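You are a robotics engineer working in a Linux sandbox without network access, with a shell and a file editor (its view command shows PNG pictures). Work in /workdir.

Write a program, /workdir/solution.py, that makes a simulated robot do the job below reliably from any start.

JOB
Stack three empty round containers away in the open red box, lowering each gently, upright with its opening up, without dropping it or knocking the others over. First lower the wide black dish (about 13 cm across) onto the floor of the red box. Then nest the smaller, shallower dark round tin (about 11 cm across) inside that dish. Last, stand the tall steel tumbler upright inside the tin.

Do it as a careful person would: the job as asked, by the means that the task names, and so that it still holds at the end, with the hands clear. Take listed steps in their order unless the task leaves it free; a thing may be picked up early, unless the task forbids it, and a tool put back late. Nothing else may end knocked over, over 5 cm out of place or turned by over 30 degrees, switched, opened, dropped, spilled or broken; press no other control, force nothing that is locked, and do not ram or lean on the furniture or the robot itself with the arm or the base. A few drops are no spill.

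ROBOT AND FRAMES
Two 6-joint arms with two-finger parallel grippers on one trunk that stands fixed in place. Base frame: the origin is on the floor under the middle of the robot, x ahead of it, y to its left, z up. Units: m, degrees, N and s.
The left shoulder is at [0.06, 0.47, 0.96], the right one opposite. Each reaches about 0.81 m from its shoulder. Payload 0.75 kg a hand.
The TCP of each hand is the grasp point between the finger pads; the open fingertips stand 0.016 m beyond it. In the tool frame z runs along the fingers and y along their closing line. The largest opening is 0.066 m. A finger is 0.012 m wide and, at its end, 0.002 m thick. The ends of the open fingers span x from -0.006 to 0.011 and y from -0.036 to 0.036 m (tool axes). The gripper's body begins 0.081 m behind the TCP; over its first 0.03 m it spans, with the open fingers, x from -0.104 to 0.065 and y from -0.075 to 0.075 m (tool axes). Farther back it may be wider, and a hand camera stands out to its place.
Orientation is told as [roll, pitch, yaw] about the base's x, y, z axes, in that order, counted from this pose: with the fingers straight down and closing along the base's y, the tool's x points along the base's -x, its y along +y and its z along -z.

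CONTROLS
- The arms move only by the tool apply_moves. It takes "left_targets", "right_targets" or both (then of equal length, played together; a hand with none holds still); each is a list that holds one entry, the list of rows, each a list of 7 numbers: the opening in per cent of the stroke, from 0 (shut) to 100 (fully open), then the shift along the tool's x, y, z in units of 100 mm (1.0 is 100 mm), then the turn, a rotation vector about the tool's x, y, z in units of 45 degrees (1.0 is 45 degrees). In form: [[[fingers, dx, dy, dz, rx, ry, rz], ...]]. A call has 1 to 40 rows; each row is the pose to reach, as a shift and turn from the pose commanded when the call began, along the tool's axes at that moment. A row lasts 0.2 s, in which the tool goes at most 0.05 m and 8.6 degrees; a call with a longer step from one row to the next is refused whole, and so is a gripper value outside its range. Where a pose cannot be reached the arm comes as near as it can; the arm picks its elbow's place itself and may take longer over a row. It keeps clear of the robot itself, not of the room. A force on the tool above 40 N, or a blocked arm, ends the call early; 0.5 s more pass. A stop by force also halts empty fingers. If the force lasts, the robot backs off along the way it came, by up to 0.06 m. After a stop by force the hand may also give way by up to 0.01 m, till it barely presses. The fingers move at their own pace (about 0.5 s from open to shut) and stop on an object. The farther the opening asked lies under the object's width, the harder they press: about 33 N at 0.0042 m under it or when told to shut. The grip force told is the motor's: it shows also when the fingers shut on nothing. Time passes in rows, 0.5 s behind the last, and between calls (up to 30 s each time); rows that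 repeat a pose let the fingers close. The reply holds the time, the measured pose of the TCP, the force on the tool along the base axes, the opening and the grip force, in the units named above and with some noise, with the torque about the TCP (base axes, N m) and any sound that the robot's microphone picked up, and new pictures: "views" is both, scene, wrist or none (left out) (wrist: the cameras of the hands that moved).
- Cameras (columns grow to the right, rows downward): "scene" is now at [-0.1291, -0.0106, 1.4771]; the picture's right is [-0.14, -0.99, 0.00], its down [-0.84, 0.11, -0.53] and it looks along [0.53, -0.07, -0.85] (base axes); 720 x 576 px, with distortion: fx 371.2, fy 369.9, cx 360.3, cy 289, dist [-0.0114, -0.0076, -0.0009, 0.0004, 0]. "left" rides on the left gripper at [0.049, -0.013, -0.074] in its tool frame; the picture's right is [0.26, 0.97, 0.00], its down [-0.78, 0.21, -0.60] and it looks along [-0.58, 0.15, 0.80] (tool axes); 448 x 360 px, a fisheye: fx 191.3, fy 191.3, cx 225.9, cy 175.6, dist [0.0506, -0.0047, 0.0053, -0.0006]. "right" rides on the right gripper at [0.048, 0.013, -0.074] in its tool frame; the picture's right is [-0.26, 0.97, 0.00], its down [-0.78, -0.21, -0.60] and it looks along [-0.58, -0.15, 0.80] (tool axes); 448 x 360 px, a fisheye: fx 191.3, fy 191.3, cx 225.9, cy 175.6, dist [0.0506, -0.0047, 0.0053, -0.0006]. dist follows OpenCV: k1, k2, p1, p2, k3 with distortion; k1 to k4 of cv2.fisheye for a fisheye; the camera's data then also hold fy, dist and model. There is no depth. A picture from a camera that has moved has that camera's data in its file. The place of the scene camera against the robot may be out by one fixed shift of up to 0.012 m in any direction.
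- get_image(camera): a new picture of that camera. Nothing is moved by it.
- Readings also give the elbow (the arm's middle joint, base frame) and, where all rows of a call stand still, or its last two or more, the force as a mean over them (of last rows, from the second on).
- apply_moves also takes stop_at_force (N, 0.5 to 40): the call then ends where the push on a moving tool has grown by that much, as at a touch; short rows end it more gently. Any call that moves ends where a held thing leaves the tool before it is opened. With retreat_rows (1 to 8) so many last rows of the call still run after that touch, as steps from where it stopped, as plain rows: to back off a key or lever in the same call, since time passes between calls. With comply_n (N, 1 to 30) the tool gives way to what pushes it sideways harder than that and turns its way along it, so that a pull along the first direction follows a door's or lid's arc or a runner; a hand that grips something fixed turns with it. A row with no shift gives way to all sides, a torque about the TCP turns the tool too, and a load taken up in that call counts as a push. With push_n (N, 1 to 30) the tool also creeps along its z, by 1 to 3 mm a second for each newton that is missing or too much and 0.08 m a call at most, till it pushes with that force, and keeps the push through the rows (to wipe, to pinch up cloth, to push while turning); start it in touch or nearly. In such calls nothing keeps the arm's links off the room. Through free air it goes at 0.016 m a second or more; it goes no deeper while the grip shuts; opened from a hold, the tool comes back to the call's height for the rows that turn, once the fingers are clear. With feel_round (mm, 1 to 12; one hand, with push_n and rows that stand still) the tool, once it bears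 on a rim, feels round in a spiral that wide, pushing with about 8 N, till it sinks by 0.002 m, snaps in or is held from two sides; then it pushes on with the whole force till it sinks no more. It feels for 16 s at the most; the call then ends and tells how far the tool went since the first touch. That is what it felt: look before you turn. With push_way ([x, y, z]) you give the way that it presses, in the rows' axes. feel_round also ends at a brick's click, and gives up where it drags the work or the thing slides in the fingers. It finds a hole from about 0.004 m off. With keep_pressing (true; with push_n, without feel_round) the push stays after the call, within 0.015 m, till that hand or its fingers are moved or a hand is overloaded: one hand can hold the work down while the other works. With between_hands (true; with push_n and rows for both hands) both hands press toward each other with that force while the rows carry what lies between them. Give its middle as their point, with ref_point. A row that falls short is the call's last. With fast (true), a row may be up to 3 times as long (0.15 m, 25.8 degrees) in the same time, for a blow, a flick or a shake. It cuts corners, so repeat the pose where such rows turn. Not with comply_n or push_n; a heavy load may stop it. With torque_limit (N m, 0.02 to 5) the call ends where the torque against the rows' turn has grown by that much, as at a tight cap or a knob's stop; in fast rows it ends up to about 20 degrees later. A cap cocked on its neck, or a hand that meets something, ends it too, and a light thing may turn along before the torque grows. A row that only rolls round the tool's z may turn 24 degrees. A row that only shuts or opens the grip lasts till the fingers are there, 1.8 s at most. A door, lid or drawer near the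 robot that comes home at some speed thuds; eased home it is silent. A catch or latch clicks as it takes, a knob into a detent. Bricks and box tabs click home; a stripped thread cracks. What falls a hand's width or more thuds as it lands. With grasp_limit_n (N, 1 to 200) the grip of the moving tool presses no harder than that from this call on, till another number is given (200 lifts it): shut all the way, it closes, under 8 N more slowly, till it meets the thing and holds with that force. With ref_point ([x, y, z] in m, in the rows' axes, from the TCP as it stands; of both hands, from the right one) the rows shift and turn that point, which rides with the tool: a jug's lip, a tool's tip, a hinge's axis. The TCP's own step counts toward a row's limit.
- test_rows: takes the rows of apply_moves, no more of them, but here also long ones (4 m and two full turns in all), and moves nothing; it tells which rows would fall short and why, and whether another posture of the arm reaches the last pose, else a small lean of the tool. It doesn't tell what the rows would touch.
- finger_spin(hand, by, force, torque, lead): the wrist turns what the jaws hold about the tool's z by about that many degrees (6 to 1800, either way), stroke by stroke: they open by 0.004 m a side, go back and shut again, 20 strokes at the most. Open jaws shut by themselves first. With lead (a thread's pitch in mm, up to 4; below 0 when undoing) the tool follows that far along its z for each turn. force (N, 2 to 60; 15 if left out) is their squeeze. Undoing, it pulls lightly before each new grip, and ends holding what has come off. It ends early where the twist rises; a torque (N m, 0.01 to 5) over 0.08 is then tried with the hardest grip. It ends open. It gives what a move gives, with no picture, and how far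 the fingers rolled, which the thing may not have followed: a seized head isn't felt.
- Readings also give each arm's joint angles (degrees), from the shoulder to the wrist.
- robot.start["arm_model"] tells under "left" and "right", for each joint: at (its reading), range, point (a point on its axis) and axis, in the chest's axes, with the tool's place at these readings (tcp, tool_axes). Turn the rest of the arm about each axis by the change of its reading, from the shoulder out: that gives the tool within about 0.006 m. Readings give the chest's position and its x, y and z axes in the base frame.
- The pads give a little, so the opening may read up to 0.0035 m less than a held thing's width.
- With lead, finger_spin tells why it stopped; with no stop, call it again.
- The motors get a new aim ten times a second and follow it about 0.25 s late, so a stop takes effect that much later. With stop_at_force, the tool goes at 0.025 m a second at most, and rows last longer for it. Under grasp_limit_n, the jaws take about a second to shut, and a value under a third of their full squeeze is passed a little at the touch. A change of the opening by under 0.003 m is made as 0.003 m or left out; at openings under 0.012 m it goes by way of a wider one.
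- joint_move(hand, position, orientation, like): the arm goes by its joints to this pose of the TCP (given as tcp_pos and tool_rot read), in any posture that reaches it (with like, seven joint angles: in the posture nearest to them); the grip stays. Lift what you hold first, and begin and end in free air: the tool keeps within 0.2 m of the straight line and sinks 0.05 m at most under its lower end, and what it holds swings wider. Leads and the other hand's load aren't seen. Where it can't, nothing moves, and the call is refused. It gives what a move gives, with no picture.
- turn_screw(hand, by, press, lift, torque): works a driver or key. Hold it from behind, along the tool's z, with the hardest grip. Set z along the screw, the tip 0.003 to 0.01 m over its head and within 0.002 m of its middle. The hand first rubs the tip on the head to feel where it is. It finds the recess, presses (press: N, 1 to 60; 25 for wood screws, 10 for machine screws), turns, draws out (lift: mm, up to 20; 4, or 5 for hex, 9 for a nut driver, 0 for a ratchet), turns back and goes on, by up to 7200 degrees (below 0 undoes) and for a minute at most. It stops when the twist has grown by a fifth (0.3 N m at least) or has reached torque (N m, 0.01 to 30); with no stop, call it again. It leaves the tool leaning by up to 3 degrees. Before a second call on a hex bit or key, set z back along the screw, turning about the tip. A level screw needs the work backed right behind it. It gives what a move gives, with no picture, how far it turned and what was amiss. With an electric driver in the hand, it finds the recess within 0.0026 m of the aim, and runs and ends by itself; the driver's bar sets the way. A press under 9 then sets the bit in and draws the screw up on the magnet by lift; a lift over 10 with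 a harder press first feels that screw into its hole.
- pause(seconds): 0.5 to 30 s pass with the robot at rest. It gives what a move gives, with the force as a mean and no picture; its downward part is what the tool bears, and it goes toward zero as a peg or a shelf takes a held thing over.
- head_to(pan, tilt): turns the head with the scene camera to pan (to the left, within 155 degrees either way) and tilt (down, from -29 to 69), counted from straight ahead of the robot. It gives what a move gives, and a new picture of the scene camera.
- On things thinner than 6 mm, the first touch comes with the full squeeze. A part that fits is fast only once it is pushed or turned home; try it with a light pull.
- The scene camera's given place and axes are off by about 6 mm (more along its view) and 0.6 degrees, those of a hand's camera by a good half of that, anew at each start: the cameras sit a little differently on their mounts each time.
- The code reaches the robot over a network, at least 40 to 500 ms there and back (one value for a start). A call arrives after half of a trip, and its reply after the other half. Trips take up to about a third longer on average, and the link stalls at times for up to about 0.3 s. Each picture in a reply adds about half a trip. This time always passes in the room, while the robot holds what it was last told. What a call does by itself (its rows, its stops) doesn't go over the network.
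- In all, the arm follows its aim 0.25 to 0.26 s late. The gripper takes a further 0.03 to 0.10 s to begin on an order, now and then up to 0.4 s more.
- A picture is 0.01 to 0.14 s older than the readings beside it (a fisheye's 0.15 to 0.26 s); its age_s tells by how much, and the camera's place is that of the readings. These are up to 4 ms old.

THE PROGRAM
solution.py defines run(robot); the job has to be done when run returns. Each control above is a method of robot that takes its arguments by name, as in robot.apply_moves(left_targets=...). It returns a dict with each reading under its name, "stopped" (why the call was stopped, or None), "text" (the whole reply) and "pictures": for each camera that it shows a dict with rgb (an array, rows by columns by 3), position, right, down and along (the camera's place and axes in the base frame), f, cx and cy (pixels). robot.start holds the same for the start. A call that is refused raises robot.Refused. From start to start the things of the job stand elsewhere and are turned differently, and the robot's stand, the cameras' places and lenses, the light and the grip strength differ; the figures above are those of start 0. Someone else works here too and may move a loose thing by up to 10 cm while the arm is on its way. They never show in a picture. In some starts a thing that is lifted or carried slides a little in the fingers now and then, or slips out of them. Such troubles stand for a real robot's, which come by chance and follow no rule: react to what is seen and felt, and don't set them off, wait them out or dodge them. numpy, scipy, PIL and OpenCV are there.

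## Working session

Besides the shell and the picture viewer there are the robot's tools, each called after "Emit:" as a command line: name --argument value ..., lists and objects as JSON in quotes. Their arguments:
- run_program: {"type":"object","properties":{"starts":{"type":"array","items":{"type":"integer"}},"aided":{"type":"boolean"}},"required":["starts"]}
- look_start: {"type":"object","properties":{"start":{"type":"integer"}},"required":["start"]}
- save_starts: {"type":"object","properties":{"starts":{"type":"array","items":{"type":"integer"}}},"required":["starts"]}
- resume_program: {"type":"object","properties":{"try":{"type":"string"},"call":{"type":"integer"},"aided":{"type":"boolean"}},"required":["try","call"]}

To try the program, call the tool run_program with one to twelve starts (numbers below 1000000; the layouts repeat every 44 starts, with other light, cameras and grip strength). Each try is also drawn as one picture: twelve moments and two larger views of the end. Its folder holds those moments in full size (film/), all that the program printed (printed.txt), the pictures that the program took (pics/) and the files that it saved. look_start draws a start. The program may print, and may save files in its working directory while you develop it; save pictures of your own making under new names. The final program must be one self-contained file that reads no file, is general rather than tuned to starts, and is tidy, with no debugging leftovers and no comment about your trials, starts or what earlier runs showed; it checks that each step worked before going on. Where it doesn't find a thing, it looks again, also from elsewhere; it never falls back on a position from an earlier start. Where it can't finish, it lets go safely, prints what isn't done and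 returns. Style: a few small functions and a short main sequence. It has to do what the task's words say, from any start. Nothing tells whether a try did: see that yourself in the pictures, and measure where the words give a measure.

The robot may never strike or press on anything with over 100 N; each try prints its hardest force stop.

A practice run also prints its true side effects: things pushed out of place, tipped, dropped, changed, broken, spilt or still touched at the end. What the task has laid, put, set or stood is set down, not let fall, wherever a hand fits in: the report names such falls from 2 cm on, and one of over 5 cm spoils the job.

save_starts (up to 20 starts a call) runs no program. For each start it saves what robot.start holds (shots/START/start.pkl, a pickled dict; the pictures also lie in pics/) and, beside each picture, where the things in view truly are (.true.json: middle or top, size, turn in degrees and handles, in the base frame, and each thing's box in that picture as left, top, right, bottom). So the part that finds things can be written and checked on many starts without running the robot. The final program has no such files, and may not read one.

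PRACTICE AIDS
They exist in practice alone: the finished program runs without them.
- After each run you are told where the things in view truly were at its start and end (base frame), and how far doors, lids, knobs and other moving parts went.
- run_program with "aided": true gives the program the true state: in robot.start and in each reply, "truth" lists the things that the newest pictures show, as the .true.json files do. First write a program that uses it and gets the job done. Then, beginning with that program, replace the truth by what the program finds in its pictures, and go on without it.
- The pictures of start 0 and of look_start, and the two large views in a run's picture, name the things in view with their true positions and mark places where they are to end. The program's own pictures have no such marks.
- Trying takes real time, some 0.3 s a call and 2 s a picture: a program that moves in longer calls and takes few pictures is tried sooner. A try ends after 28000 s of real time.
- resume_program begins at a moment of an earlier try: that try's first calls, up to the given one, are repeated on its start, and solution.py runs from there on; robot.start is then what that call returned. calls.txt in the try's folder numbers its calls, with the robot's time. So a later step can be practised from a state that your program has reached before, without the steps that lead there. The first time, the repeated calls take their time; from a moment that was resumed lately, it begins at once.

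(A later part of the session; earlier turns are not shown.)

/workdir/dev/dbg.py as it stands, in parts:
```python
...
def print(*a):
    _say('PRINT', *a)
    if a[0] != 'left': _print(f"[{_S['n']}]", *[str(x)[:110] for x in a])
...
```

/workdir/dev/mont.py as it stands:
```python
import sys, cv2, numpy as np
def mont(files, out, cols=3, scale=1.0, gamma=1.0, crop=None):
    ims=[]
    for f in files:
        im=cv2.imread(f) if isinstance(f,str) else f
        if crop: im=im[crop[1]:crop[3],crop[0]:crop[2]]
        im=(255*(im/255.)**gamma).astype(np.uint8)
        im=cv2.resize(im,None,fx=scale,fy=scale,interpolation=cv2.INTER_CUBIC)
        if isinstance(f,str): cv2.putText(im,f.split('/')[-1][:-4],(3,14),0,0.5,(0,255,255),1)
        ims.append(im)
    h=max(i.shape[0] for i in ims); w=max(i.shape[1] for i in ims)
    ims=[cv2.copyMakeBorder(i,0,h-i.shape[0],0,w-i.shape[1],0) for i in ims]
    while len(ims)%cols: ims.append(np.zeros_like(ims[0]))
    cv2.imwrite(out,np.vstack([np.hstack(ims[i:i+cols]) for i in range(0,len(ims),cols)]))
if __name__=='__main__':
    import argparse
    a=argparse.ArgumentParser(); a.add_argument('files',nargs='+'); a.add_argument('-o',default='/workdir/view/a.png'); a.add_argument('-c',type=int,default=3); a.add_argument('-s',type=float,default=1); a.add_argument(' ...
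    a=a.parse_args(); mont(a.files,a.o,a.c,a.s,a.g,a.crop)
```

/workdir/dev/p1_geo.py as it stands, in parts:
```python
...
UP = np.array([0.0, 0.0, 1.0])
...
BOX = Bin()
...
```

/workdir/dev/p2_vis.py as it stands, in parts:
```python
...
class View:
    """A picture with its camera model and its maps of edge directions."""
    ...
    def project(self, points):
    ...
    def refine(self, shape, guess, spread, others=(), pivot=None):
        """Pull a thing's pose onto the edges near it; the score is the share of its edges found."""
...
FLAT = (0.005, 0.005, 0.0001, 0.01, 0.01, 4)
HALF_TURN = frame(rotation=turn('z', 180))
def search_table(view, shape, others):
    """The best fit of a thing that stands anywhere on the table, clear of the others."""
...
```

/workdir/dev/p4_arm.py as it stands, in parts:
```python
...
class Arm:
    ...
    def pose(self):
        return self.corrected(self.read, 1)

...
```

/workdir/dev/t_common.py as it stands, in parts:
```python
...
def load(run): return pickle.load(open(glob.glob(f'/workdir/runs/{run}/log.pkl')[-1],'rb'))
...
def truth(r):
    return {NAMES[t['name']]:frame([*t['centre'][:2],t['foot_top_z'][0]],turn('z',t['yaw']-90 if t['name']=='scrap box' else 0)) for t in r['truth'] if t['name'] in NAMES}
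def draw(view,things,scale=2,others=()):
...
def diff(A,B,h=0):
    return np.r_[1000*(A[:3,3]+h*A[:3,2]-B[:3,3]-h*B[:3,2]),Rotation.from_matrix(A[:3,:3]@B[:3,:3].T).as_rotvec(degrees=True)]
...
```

```bash
cd /workdir/dev; cat p3_kin.py p4_arm.py
```

```text
# ---------------------------------------------------------------- the arms' geometry

UPPER, FORE, HAND, REACH = 0.3059, 0.3000, 0.1997, 0.595
STRAIGHT = 58  # degrees of the elbow's bend under which the arm counts as nearly straight
SHOULDERS = {'left': np.array([0.06, 0.47, 0.96]), 'right': np.array([0.06, -0.47, 0.96])}
DOWN = np.diag([-1.0, 1.0, -1.0])


def wrist_of(pose):
    return pose[..., :3, 3] - HAND * pose[..., :3, 2]


def joints_of(pose, side):
    """Waist, shoulder, elbow and the wrist's three angles (degrees) for a stack of tool poses."""
    w = wrist_of(pose) - SHOULDERS[side]
    d = np.linalg.norm(w, axis=-1)
    waist, slope = np.arctan2(w[:, 1], w[:, 0]), np.arccos(w[:, 2] / d)
    upper = slope - np.arccos(np.minimum((UPPER ** 2 + d * d - FORE ** 2) / (2 * UPPER * d), 1))
    fore = slope + np.arccos(np.minimum((FORE ** 2 + d * d - UPPER ** 2) / (2 * FORE * d), 1))
    wrist = Rotation.from_euler('ZY', np.column_stack([waist, fore])).inv() * Rotation.from_matrix(pose[:, :3, :3])
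    return np.degrees(np.column_stack([waist, upper, fore - upper, wrist.as_euler('ZYZ')]))


def links_of(joints, side):
    """The frame behind each joint, and last the tool's, for one set of joint angles."""
    frames = [frame(SHOULDERS[side])]
    for axis, angle, length in zip('zyyzyzz', [*joints, 0], (0, 0, UPPER, FORE, 0, 0, HAND)):
        frames.append(frames[-1] @ frame(length * UP, turn(axis, angle)))
    return np.array(frames[1:])


def joint_torques(links, force, torque):
    """The motors' spare torques: the arm's three show, damped, in the force, the wrist's three in the torque."""
    axes = np.array([links[j, :3, column] for j, column in enumerate((2, 1, 1, 2, 1, 2))])
    levers = np.cross(axes[:3], links[3, :3, 3] - links[:3, :3, 3])
    return np.r_[levers @ force + 0.05 ** 2 * np.linalg.pinv(levers.T) @ force, axes[3:] @ torque]


def stretch_of(pose, side):
    return np.linalg.norm(wrist_of(pose) - SHOULDERS[side], axis=-1)


def within_reach(pose, pivot, side):
    """The pose, leant about the pivot as little as brings the wrist within reach."""
    axis = np.cross(wrist_of(pose) - pivot, SHOULDERS[side] - pivot)
    for angle in np.arange(0, 45, 0.25):
        leant = nudged(pose, pivot, np.r_[0, 0, 0, angle * axis / np.linalg.norm(axis)])
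        if stretch_of(leant, side) < REACH:
            break
    return leant


def path_between(start, end, side, pace):
    """Poses on the straight way, turning as the wrist can and drawn in where they would be out of reach."""
    (waist, *_, roll, pitch, spin), (end_waist, *_, end_roll, end_pitch, end_spin) = joints_of(np.array([start, end]), side)
    yaw = end_waist - waist - (end_spin - spin)
    rest = rotation_between(start, frame(rotation=turn('z', -yaw)) @ end)
    count = max(1, gap_between(start, end)[0] / pace, (np.linalg.norm(rest + yaw * UP) + np.hypot(*rest[:2])) / 5)
    share = np.linspace(0, 1, int(np.ceil(count)) + 1)[:, None]
    poses = frame(start[:3, 3] + share * (end[:3, 3] - start[:3, 3]),
                  turn('z', share * yaw) @ Rotation.from_rotvec(share * rest, degrees=True).as_matrix() @ start[:3, :3])
    wrist = wrist_of(poses) - SHOULDERS[side]
    limit = np.sqrt(max(REACH, stretch_of(start, side)) ** 2 - wrist[:, 2:] ** 2)
    poses[:, :2, 3] -= wrist[:, :2] * np.maximum(1 - limit / np.hypot(wrist[:, :1], wrist[:, 1:2]), 0)
    return poses


def staggered(joints, side, pace):
    """A path of joint angles on which shoulder and elbow take turns where they would turn against each other
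    with the arm nearly straight: their friction would add up to a force reading that stops the arm."""
    steps = np.diff(joints, axis=0)
    opposed = np.flatnonzero((steps[:, 1] * steps[:, 2] < 0) & (np.minimum(joints[1:, 2], joints[:-1, 2]) < STRAIGHT))
    if len(opposed) == 0:
        return joints
    first, last = joints[opposed[0]], joints[opposed[-1] + 1]
    corner = (first + last) / 2
    lift = abs(first - last)[1:3] / 2
    corner[1:5] += -lift[0], -lift[1], 0, lift.sum()
    legs = []
    for a, b in ((first, corner), (corner, last)):
        distance, angle = gap_between(links_of(a, side)[-1], links_of(b, side)[-1])
        legs.append(np.linspace(a, b, int(max(distance / pace, angle / 5)) + 2)[1:])
    return np.vstack([joints[:opposed[0] + 1], *legs, joints[opposed[-1] + 2:]])


def finger_points(opening, count=6):
    """Points round the finger on the tool's +y side."""
    tip, root = np.array([0.004, opening / 2, 0.016]), np.array([0, opening / 2, -0.05])
    return np.concatenate([np.linspace(tip + (0.006 * x, 0.003 * y, 0), root + (0.028 * x, 0.027 * y, 0), count)
                           for x in (-1, 1) for y in (0, 1)])


def gripper_points(opening):
    """Points on the fingers, on their rail and on the two cameras, in the tool's frame."""
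    lines = [[(x, 0.008, -0.081), (x, 0.075, -0.081), (x, 0.075, -0.105)] for x in (-0.021, 0.021)]
    lines += [[(-0.035, 0.022, -0.085), (-0.05, 0.022, -0.118), (-0.104, 0.022, -0.099), (-0.118, 0.022, -0.135)],
              [(0.035, 0.026, -0.083), (0.055, 0.026, -0.072), (0.066, 0.026, -0.085)]]
    body = np.unique(np.concatenate([polyline(line, 0.014) for line in lines]).reshape(-1, 3), axis=0)
    return mirrored(np.vstack([finger_points(opening), body]))


# ---------------------------------------------------------------- moving

COMPLIANCE = np.array([0.5, 0.42, 0.22, 1.3, 0.7, 0.0])  # degrees of give per N m at each joint
FRICTION = np.array([0.35, 3.1, 2.4, 0.09, 0.4, 0.0])  # N m
LEGIBLE = np.array([0, 1, 1, 0, 1, 0])  # joints whose friction stands out from the readings' noise
PINCH = np.array([0.004, 0.0, 0.010])  # where the pads bear, in the tool's frame
TRAVEL = TABLE + BOX.height + 0.022  # whatever travels stays above this
OPEN, PICK, SHUT = 100, 45, 0  # per cent of the stroke
STROKE = 0.066


class Mishap(Exception):
    """A step did not go as expected."""


class Arm:
    """One arm, with what its hand holds and how far its true pose lies from the one that it reads."""

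    def __init__(self, robot, side):
        self.robot, self.side, self.grip = robot, side, OPEN
        self.cup, self.hold, self.mount_errors = None, None, []
        self.error, self.doubt = np.zeros(6), np.diag([0.012, 0.012, 0.006, 4, 3, 3]) ** 2
        self.torque, self.idle_torque = np.zeros(6), np.array([0, 0.8, 0.25, 0, 0, 0])
        self.note(robot.start)
        self.told_mount = np.linalg.inv(self.read) @ camera_of(robot.start['pictures'][side])
        self.camera(robot.start['pictures'][side])

    def note(self, reply):
        position, angles, force, torque, self.width = (
            reply[f'{self.side}_{name}'] for name in ('tcp_pos', 'tool_rot', 'force', 'ft_torque', 'grip_width'))
        self.read = frame(position, turn('xyz', angles) @ DOWN)
        self.joints = joints_of(self.read[None], self.side)[0]
        self.torque = np.where(LEGIBLE, joint_torques(links_of(self.joints, self.side), force, torque), self.torque)

    def waist(self, poses):
        wrist = wrist_of(poses) - SHOULDERS[self.side]
        return Rotation.from_rotvec(np.arctan2(wrist[..., 1:2], wrist[..., :1]) * UP).as_matrix()

    def corrected(self, poses, sign):
        """True poses for those that the arm reads (sign 1), or the other way round (sign -1)."""
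        twist = Rotation.from_rotvec(sign * self.waist(poses) @ self.error[3:], degrees=True).as_matrix()
        return frame(poses[..., :3, 3] + sign * self.error[:3], twist @ poses[..., :3, :3])

    @property
    def pose(self):
        return self.corrected(self.read, 1)

    def correct(self, thing, expected, fit):
        """Learn the arm's error from where its camera sees a thing whose place is known (a Kalman step)."""
        top, waist = top_of(thing, expected), self.waist(self.read)
        lever = np.cross(waist.T, top - self.pose[:3, 3]).T * np.pi / 180
        effect = -np.block([[np.eye(3), lever], [np.zeros((3, 3)), waist]])
        tilt = 1.0 if thing.height > 0.1 else 3.0
        noise = 6 * fit.covariance + np.diag([0.001, 0.001, 0.002, tilt, tilt, 0.7 if thing is BOX else 90]) ** 2
        gain = self.doubt @ effect.T @ np.linalg.inv(effect @ self.doubt @ effect.T + noise)
        self.error = self.error + gain @ np.r_[top_of(thing, fit.pose) - top, rotation_between(expected, fit.pose)]
        self.doubt = self.doubt - gain @ effect @ self.doubt

    def camera(self, picture):
        """A hand picture in the tool's frame with the fingers masked; open fingers tell how the camera sits."""
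        self.read = camera_of(picture) @ np.linalg.inv(self.told_mount)
        mount = frame((0.0487, -0.0128 * np.sign(SHOULDERS[self.side][1]), -0.0744), self.told_mount[:3, :3])
        view = View(picture).look_from(mount)
        if self.grip == OPEN:
            shifts = frame(grid(*[np.arange(-0.008, 0.0081, 0.001)] * 3))
            self.mount_errors.append(view.find(Fingers(), shifts, [0.003] * 3 + [0.2] * 3).pose[:3, 3])
        self.mount = frame(-np.median(self.mount_errors, axis=0)) @ mount
        for sign in (1, -1):
            view.look_from(self.mount).cover(finger_points(self.width) * (1, sign, 1), margin=5)
        return view

    def look(self):
        """A new hand picture in the bench's frame; it also shows how a held cup lies in the fingers."""
        view = self.camera(self.robot.get_image(camera=self.side)['pictures'][self.side])
        if self.cup:
            changes = grid([0], [0], (-0.004, 0, 0.004), np.arange(-6, 7, 2), np.arange(-20, 21, 2), [0])
            holds = np.array([nudged(self.hold, PINCH, change) for change in changes])
            fit = view.find(self.cup, holds, (0.003, 0.001, 0.003, 3, 4, 2), pivot=PINCH)
            if fit.score > 0.5:
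                self.hold = fit.pose
            view.cover(carry(self.hold, self.cup.hull()), margin=5)
        return view.look_from(self.pose @ self.mount)

    def send(self, shifts):
        """Play rows of poses, given in the tool's frame, and check that a held cup is still there."""
        turns = Rotation.from_matrix(shifts[:, :3, :3]).as_rotvec(degrees=True)
        rows = np.column_stack([np.full(len(shifts), self.grip), shifts[:, :3, 3] * 10, turns / 45])
        reply = self.robot.apply_moves(**{f'{self.side}_targets': [rows.tolist()]})
        before = self.read
        self.note(reply)
        distance, angle = gap_between(before, self.read)
        self.doubt = self.doubt + np.diag([0.004] * 3 + [1.2] * 3) ** 2 * (distance / 0.3 + angle / 120)
        if self.cup and self.width < 0.0007:
            name, self.cup = self.cup.name, None
            raise Mishap(f'the {name} slipped out of the {self.side} hand')
        if reply['stopped']:
            raise Mishap(f'the {self.side} arm was stopped: {reply["stopped"]}')

    def set_grip(self, grip):
        self.grip = grip
        self.send(np.array([np.eye(4)] * 4))

    def aim(self, target):
        """The reading to go for: that of the target, leant about the held cup if it is out of reach."""
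        read = self.corrected(target, -1)
        return within_reach(read, (read @ self.hold if self.cup else read)[:3, 3], self.side)

    def step(self, target, pace):
        """One call toward a pose; before a joint turns back, its command crosses the friction's dead band."""
        joints = staggered(joints_of(path_between(self.read, self.aim(target), self.side, pace), self.side), self.side, pace)[:30]
        torque, last_way = self.torque, np.zeros(6)
        commands = [joints[0] - COMPLIANCE * torque]
        for before, after in zip(joints, joints[1:]):
            way = np.sign((after - before).round(6)) * (np.ptp(joints, axis=0) > 0.1)
            last_way, share = np.where(way, way, last_way), np.where(way, 0.75, 0.3)
            if min(before[2], after[2]) < STRAIGHT:
                way[1:3] = np.sign(way[1:3].sum())
            slack = way * np.clip(way * (torque - self.idle_torque) + share * FRICTION, 0, 2.2 * FRICTION)
            torque = torque - slack
            if abs(COMPLIANCE * slack).max() > 0.2:
                commands.append(before - COMPLIANCE * torque)
            commands.append(after - COMPLIANCE * torque)
        start, *poses = [links_of(command, self.side)[-1] for command in commands[:41]]
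        self.torque = torque
        self.send(np.linalg.inv(start) @ poses)
        sliding = (way == last_way) & (share > 0.5) & (last_way * (self.joints - joints[max(0, len(joints) - 5)]) > 0.3)
        self.idle_torque += 0.6 * LEGIBLE * sliding * (self.torque + last_way * FRICTION - self.idle_torque)

    def go(self, target, tolerance=0.002, pace=0.025):
        for _ in range(6):
            self.step(target, pace)
            distance, angle = gap_between(self.read, self.aim(target))
            if distance < tolerance and angle < 500 * tolerance:
                return
        if distance > 0.015:
            raise Mishap(f'the {self.side} arm stays {distance:.3f} m short')

    def lower(self, target, height, fine=0.016):
        """Go down to a height over the target, the last bit in small steps, or to a touch; tells the height reached."""
        held_back = 0
        for _ in range(30):
            now = self.pose[2, 3] - target[2, 3]
            if now < height + 0.002 or held_back > 0.005:
                break
            drop = min(np.clip(now - fine, 0.004, 0.015), now - height)
            self.step(raised(target, now - drop) if now > fine else raised(self.pose, -drop), pace=0.004)
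            missing = self.pose[2, 3] - target[2, 3] - (now - drop)
            held_back = held_back + missing if missing > drop / 2 else 0
        return self.pose[2, 3] - target[2, 3]

    def above(self, target):
        """The pose over a target at which the hand and its load pass over everything."""
        lift, points = 0, carry(self.hold, self.cup.hull()) if self.cup else gripper_points(STROKE)
        for _ in range(3):
            lift += TRAVEL - carry(self.corrected(self.aim(raised(target, lift)), 1), points)[:, 2].min()
        return raised(target, lift)

    def rise(self):
        if self.above(self.pose)[2, 3] > self.pose[2, 3] + 0.005:
            self.go(self.above(self.pose), tolerance=0.006, pace=0.01)

    def park(self):
        """Rise and go to the side, out of the head camera's view of the bench."""
        self.rise()
        place = SHOULDERS[self.side] * (1, 1.23, 1) + (0.22, 0, 0.12)
        if np.linalg.norm(self.pose[:3, 3] - place) > 0.04:
            self.go(frame(place, self.pose[:3, :3] if self.cup else DOWN), tolerance=0.02)
```

```bash
cd /workdir/dev; cat p5_bench.py p6_plan.py
```

```text
# ---------------------------------------------------------------- keeping track of the things

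HEAD_POSES = (0, 48), (-20, 52), (20, 52), (0, 38)
LEAST_SCORE = {BOX: 0.6, DISH: 0.7, TIN: 0.72, TUMBLER: 0.55}


class Bench:
    """Where the things stand, as the head's camera sees them; stacked cups go with the box."""

    def __init__(self, robot):
        self.robot, self.poses, self.stacked, self.edge, self.known = robot, {}, [], None, False

    def others(self, thing):
        return [(other, pose) for other, pose in self.poses.items() if other is not thing]

    def in_box(self, pose):
        return distance_to(BOX, self.poses[BOX], pose[:3, 3][None])[0] < 0

    def survey(self, cups, needed):
        """Find the box and the loose cups, turning the head for other views while one is missing."""
        for wanted in ((BOX, *cups), (BOX, *needed)):
            for pan, tilt in HEAD_POSES:
                view, found = View(self.robot.head_to(pan=pan, tilt=tilt)['pictures']['scene']), {}
                for thing in (BOX, *cups):
                    fit = search_table(view, thing, list(found.items()))
                    if fit.score > LEAST_SCORE[thing]:
                        found[thing] = fit.pose
                if all(thing in found for thing in wanted):
                    return self.accept(view, found)
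        raise Mishap('not found: ' + ', '.join(thing.name for thing in wanted if thing not in found))

    def accept(self, view, found):
        if self.poses and found[BOX][:3, 0] @ self.poses[BOX][:3, 0] < 0:
            found[BOX] = view.refine(BOX, found[BOX] @ HALF_TURN, FLAT).pose
        self.edge = table_edge(view, min(pose[0, 3] for pose in found.values()))
        self.poses = {**found, **{cup: found[BOX] @ np.linalg.inv(self.poses[BOX]) @ self.poses[cup] for cup in self.stacked}}

    def check_unmoved(self, arm):
        """Raise a mishap if a thing that the arm does not hide has left its place."""
        view = View(self.robot.get_image(camera='scene')['pictures']['scene'])
        elbow, wrist = links_of(arm.joints, arm.side)[2:4, :3, 3]
        cube = grid(*[(-0.05, 0.05)] * 3)
        view.cover(np.vstack([elbow + cube, wrist + cube]), margin=5)
        view.cover(np.vstack([wrist + cube, carry(arm.pose, gripper_points(arm.width))]), margin=7)
        if arm.cup:
            view.cover(carry(arm.pose @ arm.hold, arm.cup.hull()), margin=7)
        for thing, pose in self.poses.items():
            if thing not in self.stacked and len(view.seen_edges(thing, pose, self.others(thing))) > 40:
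                fit = view.refine(thing, pose, FLAT, self.others(thing))
                if fit.score < 0.4 or gap_between(pose, fit.pose)[0] > 0.008:
                    raise Mishap(f'the {thing.name} has moved')

    def fit(self, view, thing, reach, tilt=4):
        """A thing's fit in a hand picture, sought within this reach of its place."""
        shifts = np.arange(-reach, reach + 0.001, 0.004)
        poses = frame(grid(shifts, shifts, (-0.002 * tilt, 0, 0.002 * tilt))) @ self.poses[thing]
        return view.find(thing, poses, (0.01, 0.01, 0.002 * tilt, tilt, tilt, 4), self.others(thing))

    def sight(self, arm, things, reach):
        """Take the arm's bearings from things under its camera; an empty hand has to see them."""
        view = arm.look()
        for thing in things:
            fit = self.fit(view, thing, reach)
            if fit.score > 0.5:
                arm.correct(thing, self.poses[thing], fit)
                view.look_from(arm.pose @ arm.mount)
            elif not arm.cup:
                raise Mishap(f'the {arm.side} hand does not see the {thing.name}')
        return view

    def settle_front(self, arm):
        """Tell the box's low front from its back, which only a look from above shows well."""
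        view, fits = arm.look(), []
        for _ in range(2):
            self.poses[BOX] = self.poses[BOX] @ HALF_TURN
            fits.append(self.fit(view, BOX, 0.032))
        if fits[0].score > fits[1].score:
            self.poses[BOX] = self.poses[BOX] @ HALF_TURN


# ---------------------------------------------------------------- choosing grips and ways

HANDOVER = 3.0  # cost of setting a cup down on the way and taking it anew
HOPELESS = 60.0
NESTING = np.array([0.002, 0, 0])


def excess(value, limit, scale):
    return (np.maximum(value - limit, 0) / scale) ** 4


def grips_of(cup):
    """Tool poses in the cup's frame that pinch its wall on the +x side, and their costs."""
    flip, tilt, depth = grid((0, 180), np.arange(-35, 36, 5), cup.depths).T
    rotation = turn('ZXY', np.column_stack([0 * tilt - 90, 0 * tilt - cup.flare, tilt])) @ DOWN @ turn('z', flip[:, None])
    along = np.column_stack([0 * depth - PINCH[0], 0 * depth, depth - 0.016])
    return frame((cup.rim - 0.0007, 0, cup.height), rotation) @ frame(along), 0.5 * (tilt / 20) ** 2 + 0.5 * (depth < cup.depths[0])


def grip_of(arm):
    """The grip in which the hand truly holds its cup, turned to the cup's +x side."""
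    grip = np.linalg.inv(arm.hold)
    x, y, _ = carry(grip, PINCH[None])[0]
    return frame(rotation=turn('z', -np.degrees(np.arctan2(y, x)))) @ grip


def strain(arm, poses, lift):
    """The cost of poses that take the arm to its limits, there or at the height of travel."""
    low = arm.corrected(poses, -1)
    cost = excess(stretch_of(low, arm.side), 0.565, 0.025) + excess(stretch_of(raised(low, lift), arm.side), 0.58, 0.035)
    near = cost < HOPELESS
    if near.any():
        *_, pitch, spin = joints_of(low[near], arm.side).T
        cost[near] += excess(abs(pitch - 70), 38, 10) + excess(abs(spin), 145, 15)
    return cost


def crowding(bench, cup, poses, seat, picking):
    """The cost of poses that bring the gripper near other things, or low over the bench behind the cup."""
    points = carry(poses, gripper_points(STROKE * (PICK if picking else cup.release) / 100))
    behind = np.hypot(points[..., 0], points[..., 1]) - np.hypot(*seat[:2, 3]) - cup.rim
    cost = excess(np.minimum(behind, TRAVEL - points[..., 2]).max(1), 0.005, 0.025) * (not bench.in_box(seat))
    for thing, pose in bench.others(cup):
        if thing is BOX and bench.in_box(seat):
            cost += 2 * excess(-BOX.inside(carry(np.linalg.inv(pose), points)).min(1), -0.016, 0.012)
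        elif thing not in bench.stacked and gap_between(pose, seat)[0] < 0.35:
            cost += 2 * excess(-distance_to(thing, pose, points).min(1), -0.024, 0.012)
    return cost


def best_stances(bench, arms, cup, grips, seat, picking=False):
    """For each arm and grip, the cost and pose of the best stance: the hand's side, and how far the cup's far side dips."""
    pivot = np.array([cup.rim, 0, cup.height] if picking else [cup.foot, 0, 0])
    side, dip = grid(np.arange(0, 360, 5 if bench.in_box(seat) else 15), (0, 5, 10)).T
    stances = frame(rotation=turn('z', side[:, None])) @ frame(pivot, turn('y', -dip[:, None])) @ frame(-pivot)
    if cup is TIN and bench.in_box(seat) and not picking:
        stances = frame(rotation=turn('z', side[:, None])) @ frame(pivot - NESTING, turn('y', -5 - 0.6 * dip[:, None])) @ frame(-pivot)
    poses = (seat @ stances @ grips[:, None]).reshape(-1, 4, 4)
    cost = np.array([strain(arm, poses, TRAVEL - seat[2, 3]) for arm in arms])
    near = (cost < HOPELESS).any(0)
    cost[:, near] += crowding(bench, cup, poses[near], seat, picking)
    cost = cost.reshape(len(arms), len(grips), -1) + (dip / 8) ** 2
    return cost.min(2), poses.reshape(len(grips), -1, 4, 4)[np.arange(len(grips)), cost.argmin(2)]


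def seats_for(bench, arms, cup):
    """Where the cup may end, each place with what it costs to bring the next cup there."""
    box = bench.poses[BOX]
    if cup is not DISH:
        below = STACK[STACK.index(cup) - 1]
        return [(frame(bench.poses[below][:3, 3] + below.floor[1] * UP, box[:3, :3]), 0)]
    grips, awkward = grips_of(TIN)
    seats = [(box @ frame((x, 0, BOX.floor)), abs(x) * 10) for x in (-0.024, -0.012, 0, 0.012, 0.024, 0.032)]
    return [(seat, cost + (best_stances(bench, arms, TIN, grips, raised(seat, DISH.floor[1]))[0] + awkward).min())
            for seat, cost in seats]


def free_spots(bench, cup):
    """Places along the table's front where the cup can stand for a moment."""
    spots = grid(bench.edge + cup.foot + np.arange(0.012, 0.2, 0.025), np.arange(-0.32, 0.321, 0.02), [TABLE])
    for thing, pose in bench.others(cup):
        spots = spots[distance_to(thing, pose, spots) > cup.rim + 0.022]
    return frame(spots)


def handovers(bench, arms, cup, direct, toll):
    """The free spots, the cost of going on from each, and for each arm and grip the cost of the best way by one."""
    (grips, awkward), spots = grips_of(cup), free_spots(bench, cup)
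    costs = np.array([best_stances(bench, arms, cup, grips, spot)[0] for spot in spots]).reshape(-1, *direct.shape)
    by_spot = np.inf
    for _ in range(3):
        onward = toll + (costs + awkward + np.minimum(direct, by_spot)).min((1, 2))
        by_spot = (costs + onward[:, None, None]).min(0, initial=np.inf)
    return spots, onward, by_spot


def direct_costs(bench, arms, cup, seats):
    """For each arm and grip, the cost of taking the cup to its end in one go."""
    return np.min([best_stances(bench, arms, cup, grips_of(cup)[0], seat)[0] + cost for seat, cost in seats], 0)


def plan_pick(bench, arms, cup, toll):
    """The arm, its grip and its pose that start the cheapest way."""
    (grips, awkward), seats = grips_of(cup), seats_for(bench, arms, cup)
    cost, poses = best_stances(bench, arms, cup, grips, bench.poses[cup], picking=True)
    onward = direct_costs(bench, arms, cup, seats)
    if (cost + awkward + onward).min() > toll + onward.min():
        onward = np.minimum(onward, handovers(bench, arms, cup, onward, toll)[2])
    total = cost + awkward + onward
    which, grip = np.unravel_index(total.argmin(), total.shape)
    if cost[which, grip] > HOPELESS / 2:
        raise Mishap(f'neither hand can take the {cup.name} where it stands')
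    return arms[which], grips[grip], poses[which, grip]


def plan_place(bench, arms, arm, toll):
    """The seat to which the hand takes its cup next, and the pose there: at the end, or on the way."""
    seats = seats_for(bench, arms, arm.cup)
    direct = direct_costs(bench, arms, arm.cup, seats)
    best = best_seat(bench, arm, seats)
    if best[0] > toll + direct.min():
        spots, onward, _ = handovers(bench, arms, arm.cup, direct, toll)
        best = best_seat(bench, arm, [*seats, *zip(spots, onward)])
    return best[1:]


def best_seat(bench, arm, seats):
    options = []
    for seat, onward in seats:
        cost, pose = best_stances(bench, [arm], arm.cup, grip_of(arm)[None], seat)
        options.append((cost[0, 0] + onward, seat, pose[0, 0]))
    return min(options, key=lambda option: option[0])
```

```bash
cd /workdir/dev; cat p7_main.py dbg.py; cat show.py
```

```text
# ---------------------------------------------------------------- the steps

def take_bearings(bench, arms):
    """Let each hand look at a tall thing near it, the hand that is nearer to the box at the box."""
    def distance(arm, thing):
        return np.linalg.norm(bench.poses[thing][:3, 3] - SHOULDERS[arm.side])

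    nearer = min(arms, key=lambda arm: distance(arm, BOX))
    for arm in arms:
        tall = [thing for thing in (BOX, TUMBLER) if thing in bench.poses]
        thing = BOX if arm is nearer else min(tall, key=lambda thing: distance(arm, thing))
        way = (bench.poses[thing][:3, 3] - SHOULDERS[arm.side]) * (1, 1, 0)
        place = bench.poses[thing][:3, 3] + 0.21 * UP - way * max(0, 1 - 0.62 / np.linalg.norm(way))
        yaw = np.degrees(np.arctan2(*(bench.poses[thing][1::-1, 0] if thing is BOX else way[1::-1])))
        arm.look()
        arm.go(frame(place, turn('z', yaw % 180 - 90) @ DOWN), tolerance=0.01)
        bench.check_unmoved(arm)
        if arm is nearer:
            bench.settle_front(arm)
        bench.sight(arm, [thing], 0.032)
        arm.park()


def pick(bench, arm, cup, grip, pose):
    """Pinch the cup's wall and lift it to the height of travel."""
    arm.go(raised(arm.above(pose), 0.02), tolerance=0.008)
    arm.set_grip(PICK)
    bench.check_unmoved(arm)
    bench.sight(arm, [cup], 0.024)
    arm.go(raised(pose, 0.055), tolerance=0.005, pace=0.015)
    bench.sight(arm, [cup], 0.012)
    if arm.lower(pose, 0, fine=0.002) > 0.006:
        raise Mishap(f'the fingers met something over the {cup.name}')
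    arm.set_grip(SHUT)
    if not 0.0007 < arm.width < 0.012:
        raise Mishap(f'the fingers did not get the wall of the {cup.name}')
    arm.cup, arm.hold = cup, np.linalg.inv(grip)
    del bench.poses[cup]
    arm.step(raised(arm.pose, 0.025), pace=0.005)
    arm.look()
    arm.rise()
    arm.look()


def least_height(bench, arm, seat, pose):
    """How far over its pose the hand has to stop so that the outer finger can't wedge between tin and dish."""
    height = -0.004
    if arm.cup is TIN and bench.in_box(seat):
        fingers = mirrored(finger_points(arm.width, count=45))
        points = carry(np.linalg.inv(bench.poses[DISH]) @ pose, fingers)
        height = max(height, (DISH.height - points[DISH.outside(points)[0] > -0.005, 2]).max())
    return height


def set_down(bench, arm, seat, pose):
    """Lower the held cup onto a seat until it is borne, and let go."""
    cup, goal = arm.cup, pose @ arm.hold
    marks = [BOX, *bench.stacked[:1]] if bench.in_box(seat) else []
    arm.go(arm.above(pose), tolerance=0.008)
    bench.check_unmoved(arm)
    for height in (0.115, 0.065, None):
        bench.sight(arm, marks if height else marks[-1:], 0.008)
        pose = goal @ np.linalg.inv(arm.hold)
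        height = height or least_height(bench, arm, seat, pose)
        left = arm.lower(pose, height, fine=max(height, 0) + 0.016 if height < 0.06 else 0)
        if left > max(height + 0.007, 0.018):
            raise Mishap(f'the {cup.name} met something {left:.3f} m over its place')
    bench.poses[cup] = seat
    let_go(arm)
    if marks:
        check_stacked(bench, arm, cup)


def let_go(arm):
    """Open the fingers and rise, first only a little, to see that the cup stays behind."""
    cup, hold, place = arm.cup, arm.hold, arm.pose
    arm.cup = None
    arm.set_grip(cup.release)
    arm.step(raised(place, 0.016), pace=0.004)
    view = arm.look()
    stayed, came = (view.refine(cup, pose @ hold, (0.002, 0.002, 0.002, 3, 3, 1)) for pose in (place, arm.pose))
    print('left', round(stayed.score, 2), round(came.score, 2), round(1000 * (arm.pose - place)[2, 3]), *[round(1000 * (carry(f.pose, np.array([[0, 0, cup.height]])) - carry(place @ hold, np.array([[0, 0, cup.height]])))[0, 2]) for f in (stayed, came)])
    arm.rise()


def check_stacked(bench, arm, cup):
    """Look from above whether the cup stands level at its place in the box, and note where."""
    arm.set_grip(OPEN)
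    view = bench.sight(arm, [BOX], 0.016)
    bench.stacked.append(cup)
    for thing in bench.stacked:
        seat = bench.poses[thing]
        fit = bench.fit(view, thing, 0.024, tilt=1)
        bench.poses[thing] = frame((top_of(thing, fit.pose) - top_of(thing, seat)) * (1, 1, 0)) @ seat


def clear_away(arms):
    """Take both hands up and aside; fingers that hold nothing open first."""
    for arm in arms:
        if not arm.cup and arm.grip == SHUT:
            arm.set_grip(TIN.release)
        arm.park()
        if not arm.cup and arm.grip != OPEN:
            arm.set_grip(OPEN)


def stack(bench, arms, cup):
    """Bring one cup to its place, starting afresh from what is seen after each handover or mishap."""
    toll = HANDOVER
    for _ in range(10):
        try:
            clear_away(arms)
            arm = next((arm for arm in arms if arm.cup), None)
            loose = [other for other in STACK if other not in bench.stacked and not (arm and other is cup)]
            bench.survey(loose, needed=[] if arm else [cup])
            if not bench.known:
                take_bearings(bench, arms)
                bench.known = True
            if not arm:
                arm, grip, pose = plan_pick(bench, arms, cup, toll)
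                pick(bench, arm, cup, grip, pose)
            set_down(bench, arm, *plan_place(bench, arms, arm, toll))
            toll *= 1.5
        except Mishap as mishap:
            print(f'Trying again: {mishap}.')
        if cup in bench.stacked:
            return True
    return False


def run(robot):
    bench, arms = Bench(robot), [Arm(robot, side) for side in SHOULDERS]
    for cup in STACK:
        if not stack(bench, arms, cup):
            break
    clear_away(arms)
    missing = [cup.name for cup in STACK if cup not in bench.stacked]
    print('Not stacked: ' + ', '.join(missing) + '.' if missing else 'The dish, the tin and the tumbler are stacked in the box.')


# ======== practice harness
import pickle as _pk, time as _tm, traceback as _tb
_LOG, _S = [], {'truth': {}, 'n': 0, 'lines': []}
_NAMES = {'black parts dish': DISH, 'round tin': TIN, 'steel tumbler': TUMBLER, 'scrap box': BOX}
def _say(*a):
    _S['lines'].append(f"[{_S['n']}] " + ' '.join(np.array2string(x, precision=1, suppress_small=True, floatmode='fixed', max_line_width=200) if isinstance(x, np.ndarray) else f'{x:.2f}' if isinstance(x, float) else str(x) for x in a))
class _Proxy:
    def __init__(s, r): s._r = r; s.start = r.start; s.Refused = r.Refused; _LOG.append(('start', dict(r.start)))
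    def __getattr__(s, name):
        def call(**kw):
            _S['n'] += 1
            rep = getattr(s._r, name)(**kw); d = dict(rep); d.pop('text', None); d['kw'] = kw; d['n'] = _S['n']; _LOG.append((name, d))
            for t in rep.get('truth') or []:
                if t['name'] in _NAMES: _S['truth'][_NAMES[t['name']]] = dict(t, n=_S['n'])
            for k in rep:
                if 'reach' in k: _say('!!', k)
            if rep.get('stopped'): _say('!! stopped', rep['stopped'])
            return rep
        return call
def _wrap(owner, name, after=None, before=None):
    f = owner[name] if isinstance(owner, dict) else getattr(owner, name)
    def g(*a, **k):
        pre = before(*a, **k) if before else None
        out = f(*a, **k)
        if after: after(out, pre, *a, **k)
        return out
    owner.__setitem__(name, g) if isinstance(owner, dict) else setattr(owner, name, g)
def _tilt(p): return float(np.degrees(np.arccos(np.clip(p[2, 2], -1, 1))))
def _rel(arm):
    T, b = _S['truth'], _S.get('bench')
    if arm.cup in T and BOX in T and T[arm.cup]['n'] == _S['n']:
        est = arm.pose @ arm.hold; c = carry(est, np.array([[0, 0, arm.cup.height / 2]]))[0] - b.poses[BOX][:3, 3]
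        true = np.array(T[arm.cup]['centre']) - [*T[BOX]['centre'][:2], TABLE]
        return 'held true-est (box axes)', 1000 * (true - c) @ b.poses[BOX][:3, :3], 'tilt true', T[arm.cup]['tilt'], 'est', _tilt(est), 'w', arm.width * 1000
    return ()
def _find(out, pre, view, shape, *a, **k):
    if isinstance(shape, Fingers) or view.picture['model'] != 'fisheye': return
    _S['fit'] = out
    _LOG.append(('fit', dict(n=_S['n'], name=shape.name, pose=out.pose, score=out.score, found=out.found, cov=out.covariance, eye=view.eye, axes=view.axes, clear=np.packbits(view.clear > .5))))
_wrap(View, 'find', _find)
_wrap(Arm, 'correct', lambda o, pre, arm, thing, exp, fit: _say('  sight', arm.side[0], thing.name, fit.score, int(fit.found), 'seen', np.r_[1000 * (top_of(thing, fit.pose) - top_of(thing, exp)), rotation_between(exp, fit.pose)], 'err', arm.error * [1e3, 1e3, 1e3, 1, 1, 1], *_rel(arm)))
_wrap(Arm, 'look', lambda o, pre, arm: arm.cup and _say('  hold', _S['fit'].score, 'change', np.r_[1000 * (arm.hold - pre)[:3, 3], rotation_between(pre, arm.hold)], *_rel(arm)), lambda arm: arm.hold)
_wrap(Arm, 'go', lambda o, pre, arm, t, **k: _say(' go', arm.side[0], 1000 * t[:3, 3], 'calls', _S['n'] - pre, 'off', np.r_[1000 * (arm.read - arm.aim(t))[:3, 3], rotation_between(arm.aim(t), arm.read)], 'lean', float(gap_between(arm.aim(t), arm.corrected(t, -1))[1])), lambda *a, **k: _S['n'])
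_wrap(Arm, 'lower', lambda o, pre, arm, t, h, **k: _say(' lower to', h * 1000., 'got', float(o * 1000), 'calls', _S['n'] - pre, 'off', 1000 * (arm.pose - t)[:2, 3], 'w', arm.width * 1000), lambda *a, **k: _S['n'])
_wrap(Arm, 'step', lambda o, pre, arm, t, *a, **k: _LOG.append(('step', dict(n=_S['n'], side=arm.side, before=pre, aim=arm.aim(t), read=arm.read, torque=arm.torque, idle=arm.idle_torque, width=arm.width))), lambda arm, *a, **k: arm.read)
_wrap(Arm, 'set_grip', lambda o, pre, arm, g, *a: _say(' grip', g, 'w', arm.width * 1000, 'moved', 1000 * (arm.read - pre)[:3, 3]), lambda arm, *a: arm.read)
def _sv(o, pre, b, *a, **k):
    _S['bench'] = b
    _say('SURVEY', *[x for t, p in b.poses.items() for x in (t.name, 1000 * p[:2, 3], *(['off', 1000 * (p[:2, 3] - _S['truth'][t]['centre'][:2])] if t in _S['truth'] else []))], 'yaw', float(np.degrees(np.arctan2(*b.poses[BOX][1::-1, 0]))), 'edge', float(b.edge))
_wrap(Bench, 'survey', _sv)
_wrap(Bench, 'settle_front', lambda o, pre, b, arm: _say('front', float(np.degrees(np.arctan2(*b.poses[BOX][1::-1, 0]))), 'true', (_S['truth'][BOX]['yaw'] + 90) % 360 - 180 if BOX in _S['truth'] else '?'))
def _desc(b, arm, cup, pose):
    P = carry(np.linalg.inv(b.poses[BOX]) @ pose, gripper_points(.013))
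    return arm.side, cup.name, 1000 * pose[:3, 3], 'tooltilt', _tilt(-pose), 'stretch', float(1000 * stretch_of(arm.corrected(pose, -1), arm.side)), 'cl', float(1000 * BOX.inside(P).min()), 'q', joints_of(pose[None], arm.side)[0].round()
_wrap(globals(), 'plan_pick', lambda o, pre, b, arms, cup, *a: _say('PICK', *_desc(b, o[0], cup, o[2]), 'cpu', _tm.process_time() - pre), lambda *a: _tm.process_time())
_wrap(globals(), 'plan_place', lambda o, pre, b, arms, arm, *a: _say('PLACE', 'BOX' if b.in_box(o[0]) else 'table', 1000 * (np.linalg.inv(b.poses[BOX]) @ o[0])[:3, 3], *_desc(b, arm, arm.cup, o[1]), 'dip', _tilt(o[1] @ arm.hold)))
def _chk(o, pre, b, arm, *a):
    T = _S['truth']; B = np.linalg.inv(b.poses[BOX]); F = {f['name']: f for t, f in _LOG if t == 'fit' and f['n'] == _S['n']}
    for cup in STACK:
        if cup.name in F:
            f = F[cup.name]
            _say('CHECK', cup.name, f['score'], int(f['found']), 'top in box', 1000 * (top_of(cup, B @ f['pose']) - [0, 0, cup.height]), 'tilt', _tilt(f['pose']), *(('true', 1000 * (np.array(T[cup]['centre']) - [*T[BOX]['centre'][:2], TABLE + cup.height / 2]) @ b.poses[BOX][:3, :3], T[cup]['tilt']) if cup in T else ()))
_wrap(globals(), 'check_stacked', _chk)
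_print = print
def print(*a):
    _say('PRINT', *a)
    if a[0] != 'left': _print(f"[{_S['n']}]", *[str(x)[:110] for x in a])
_run = run
def run(robot):
    try: _run(_Proxy(robot))
    except Exception: _say(_tb.format_exc()); _print(_tb.format_exc()[-600:])
    finally:
        _pk.dump(_LOG, open('log.pkl', 'wb')); open('trace.txt', 'w').write('\n'.join(_S['lines']) + '\n')
# show.py run n1 n2 ... : the wrist/scene pictures of these calls with the fits drawn in
from t_common import *
L=load(sys.argv[1]); ns=list(map(int,sys.argv[2:])); ims=[]; SH={s.name:s for s in (BOX,*STACK)}
for t,r in L:
    if t in('get_image','head_to') and r['n'] in ns:
        p=list(r['pictures'].values())[0]; v=View(p); im=(255*(p['rgb'][...,::-1]/255.)**.7).astype(np.uint8); sc=1.5 if p['model']=='fisheye' else .93
        im=cv2.resize(im,None,fx=sc,fy=sc,interpolation=cv2.INTER_CUBIC); txt=str(r['n'])
        for t2,f in L:
            if t2=='fit' and f['n']==r['n']:
                v.eye,v.axes=f['eye'],f['axes']; v.clear=np.unpackbits(f['clear'])[:v.clear.size].reshape(v.clear.shape).astype(np.float32)
                e=v.seen_edges(SH[f['name']],f['pose']); txt+=f" {f['name']} {f['score']:.2f}"
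                if len(e):
                    for u in v.trace(f['pose'],e)[0]: cv2.circle(im,tuple(int(round(x*16)) for x in (u+.5)*sc-.5),18,(0,255,0) if f['name']=='red box' else (255,255,0),-1,cv2.LINE_AA,4)
        cv2.putText(im,txt,(3,16),0,.55,(0,255,255),1); ims.append(im)
mont(ims,'/workdir/view/a.png',min(3,len(ims)))
```

```bash
cd /workdir/dev; cat t_common.py; cat t14.py; ls ../runs; ls ../runs/012_start0 | head -20
```

```text
import pickle, time, sys, glob
for _f in sorted(glob.glob('/workdir/dev/p[1-7]_*.py')): exec(compile(open(_f).read(),_f,'exec'))
from mont import mont
np.set_printoptions(linewidth=200,suppress=True,precision=1)
def load(run): return pickle.load(open(glob.glob(f'/workdir/runs/{run}/log.pkl')[-1],'rb'))
NAMES={'black parts dish':DISH,'round tin':TIN,'steel tumbler':TUMBLER,'scrap box':BOX}
def truth(r):
    return {NAMES[t['name']]:frame([*t['centre'][:2],t['foot_top_z'][0]],turn('z',t['yaw']-90 if t['name']=='scrap box' else 0)) for t in r['truth'] if t['name'] in NAMES}
def draw(view,things,scale=2,others=()):
    im=(255*(view.picture['rgb'][...,::-1]/255.)**.7)
    im[...,0]+=40*(view.clear<.5)
    im=cv2.resize(np.clip(im,0,255).astype(np.uint8),None,fx=scale,fy=scale,interpolation=cv2.INTER_CUBIC)
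    for sh,T in things:
        e=view.seen_edges(sh,T,others)
        if len(e):
            for u in view.trace(T,e)[0]: cv2.circle(im,tuple(int(round(v*16)) for v in (u+.5)*scale-.5),16,(0,255,0),-1,cv2.LINE_AA,4)
    return im
def diff(A,B,h=0):
    return np.r_[1000*(A[:3,3]+h*A[:3,2]-B[:3,3]-h*B[:3,2]),Rotation.from_matrix(A[:3,:3]@B[:3,:3].T).as_rotvec(degrees=True)]
def tool(r,c): return frame(r[c+'_tcp_pos'],turn('xyz',r[c+'_tool_rot'])@DOWN)
from t_common import *
import json
def go(s,pic,T):
    v=View(pic); f=search_table(v,BOX,[]); g=v.refine(BOX,f.pose@frame(rotation=turn('z',180)),FLAT)
    if abs(diff(f.pose,T[BOX])[5])>90: f,g=g,f
    return s,f.found,f.found/f.score,g.found,g.found/max(g.score,.01),(np.degrees(np.arctan2(T[BOX][1,0],T[BOX][0,0])))
R=[]
for s in range(100,111):
    r=[r for t,r in load(f'008_start{s}') if t=='survey'][0]; R.append(go(s,r['pictures']['scene'],truth(r)))
for s in range(0,44):
    r=pickle.load(open(f'/workdir/shots/{s}/start.pkl','rb'))
    R.append(go(s,r['pictures']['scene'],truth({'truth':json.load(open(f'/workdir/shots/{s}/pics/000_scene.true.json'))['things']})))
R=np.array(R); np.save('/tmp/fb.npy',R)
for lam in (0,.2,.3,.4,.5,.6,.7):
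    m=(R[:,1]-lam*R[:,2])-(R[:,3]-lam*R[:,4]); o=np.argsort(m)[:8]
    print(lam,[(int(R[i,0]),round(m[i],1),int(R[i,5])) for i in o])
004_start0
005_start0
006_start0
007_start8
008_start100
008_start101
008_start102
008_start103
008_start104
008_start105
008_start106
008_start107
008_start108
008_start109
008_start110
009_start0
010_start3
011_start3
012_start0
012_start3
calls.txt
film
film.png
log.pkl
pics
printed.txt
solution.py
trace.txt
```

```bash
cd /workdir/dev; cat > t21.py <<'E'
from t_common import *
L=load('012_start0'); ims=[]
for t,r in L:
    if t=='head_to' and r['n'] in (116,117,118) or t=='head_to' and r['n']<3:
        v=View(r['pictures']['scene']); T=truth(r)
        f=search_table(v,BOX,[])
        g=v.refine(BOX,T[BOX],(0.015,0.015,0.0001,0.01,0.01,4)); h=v.refine(BOX,f.pose@HALF_TURN,FLAT)
        print(r['n'],f.score,f.found,diff(f.pose,T[BOX]),g.score,g.found,diff(g.pose,T[BOX]),h.score)
        im=draw(v,[(BOX,f.pose)],3); c=(v.project(f.pose[:3,3]+.06*UP)*3).astype(int)
        red=cv2.resize(np.dstack([(v.redness*255).astype(np.uint8)]*3),None,fx=3,fy=3)
        ims+= [x[max(0,c[1]-240):c[1]+240,max(0,c[0]-260):c[0]+260] for x in (im,red)]
mont(ims,'/workdir/view/a.png',4)
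E
OMP_NUM_THREADS=1 python t21.py
```

```text
116 0.43612536723719664 78.5025661026954 [ 60.3 -50.9  -0.   -0.    0.   85.8] 0.921523124908603 155.7374081095539 [  4.7 -15.    0.    0.   -0.   -0.2] 0.32496048093187707
117 0.4475517736430229 86.82504408674644 [ 99.2  -9.7   0.   -0.    0.  174.5] 0.934011242910896 159.71592253776322 [ -1.4 -13.1   0.    0.   -0.   -0.5] 0.3892754998978547
118 0.39833049950144955 78.07277790228412 [ 68.8 -45.3  -0.   -0.    0.   79.7] 0.919176752204615 153.5025176181707 [ 11.6 -14.9   0.    0.   -0.   -0.1] 0.3298018808345016
```

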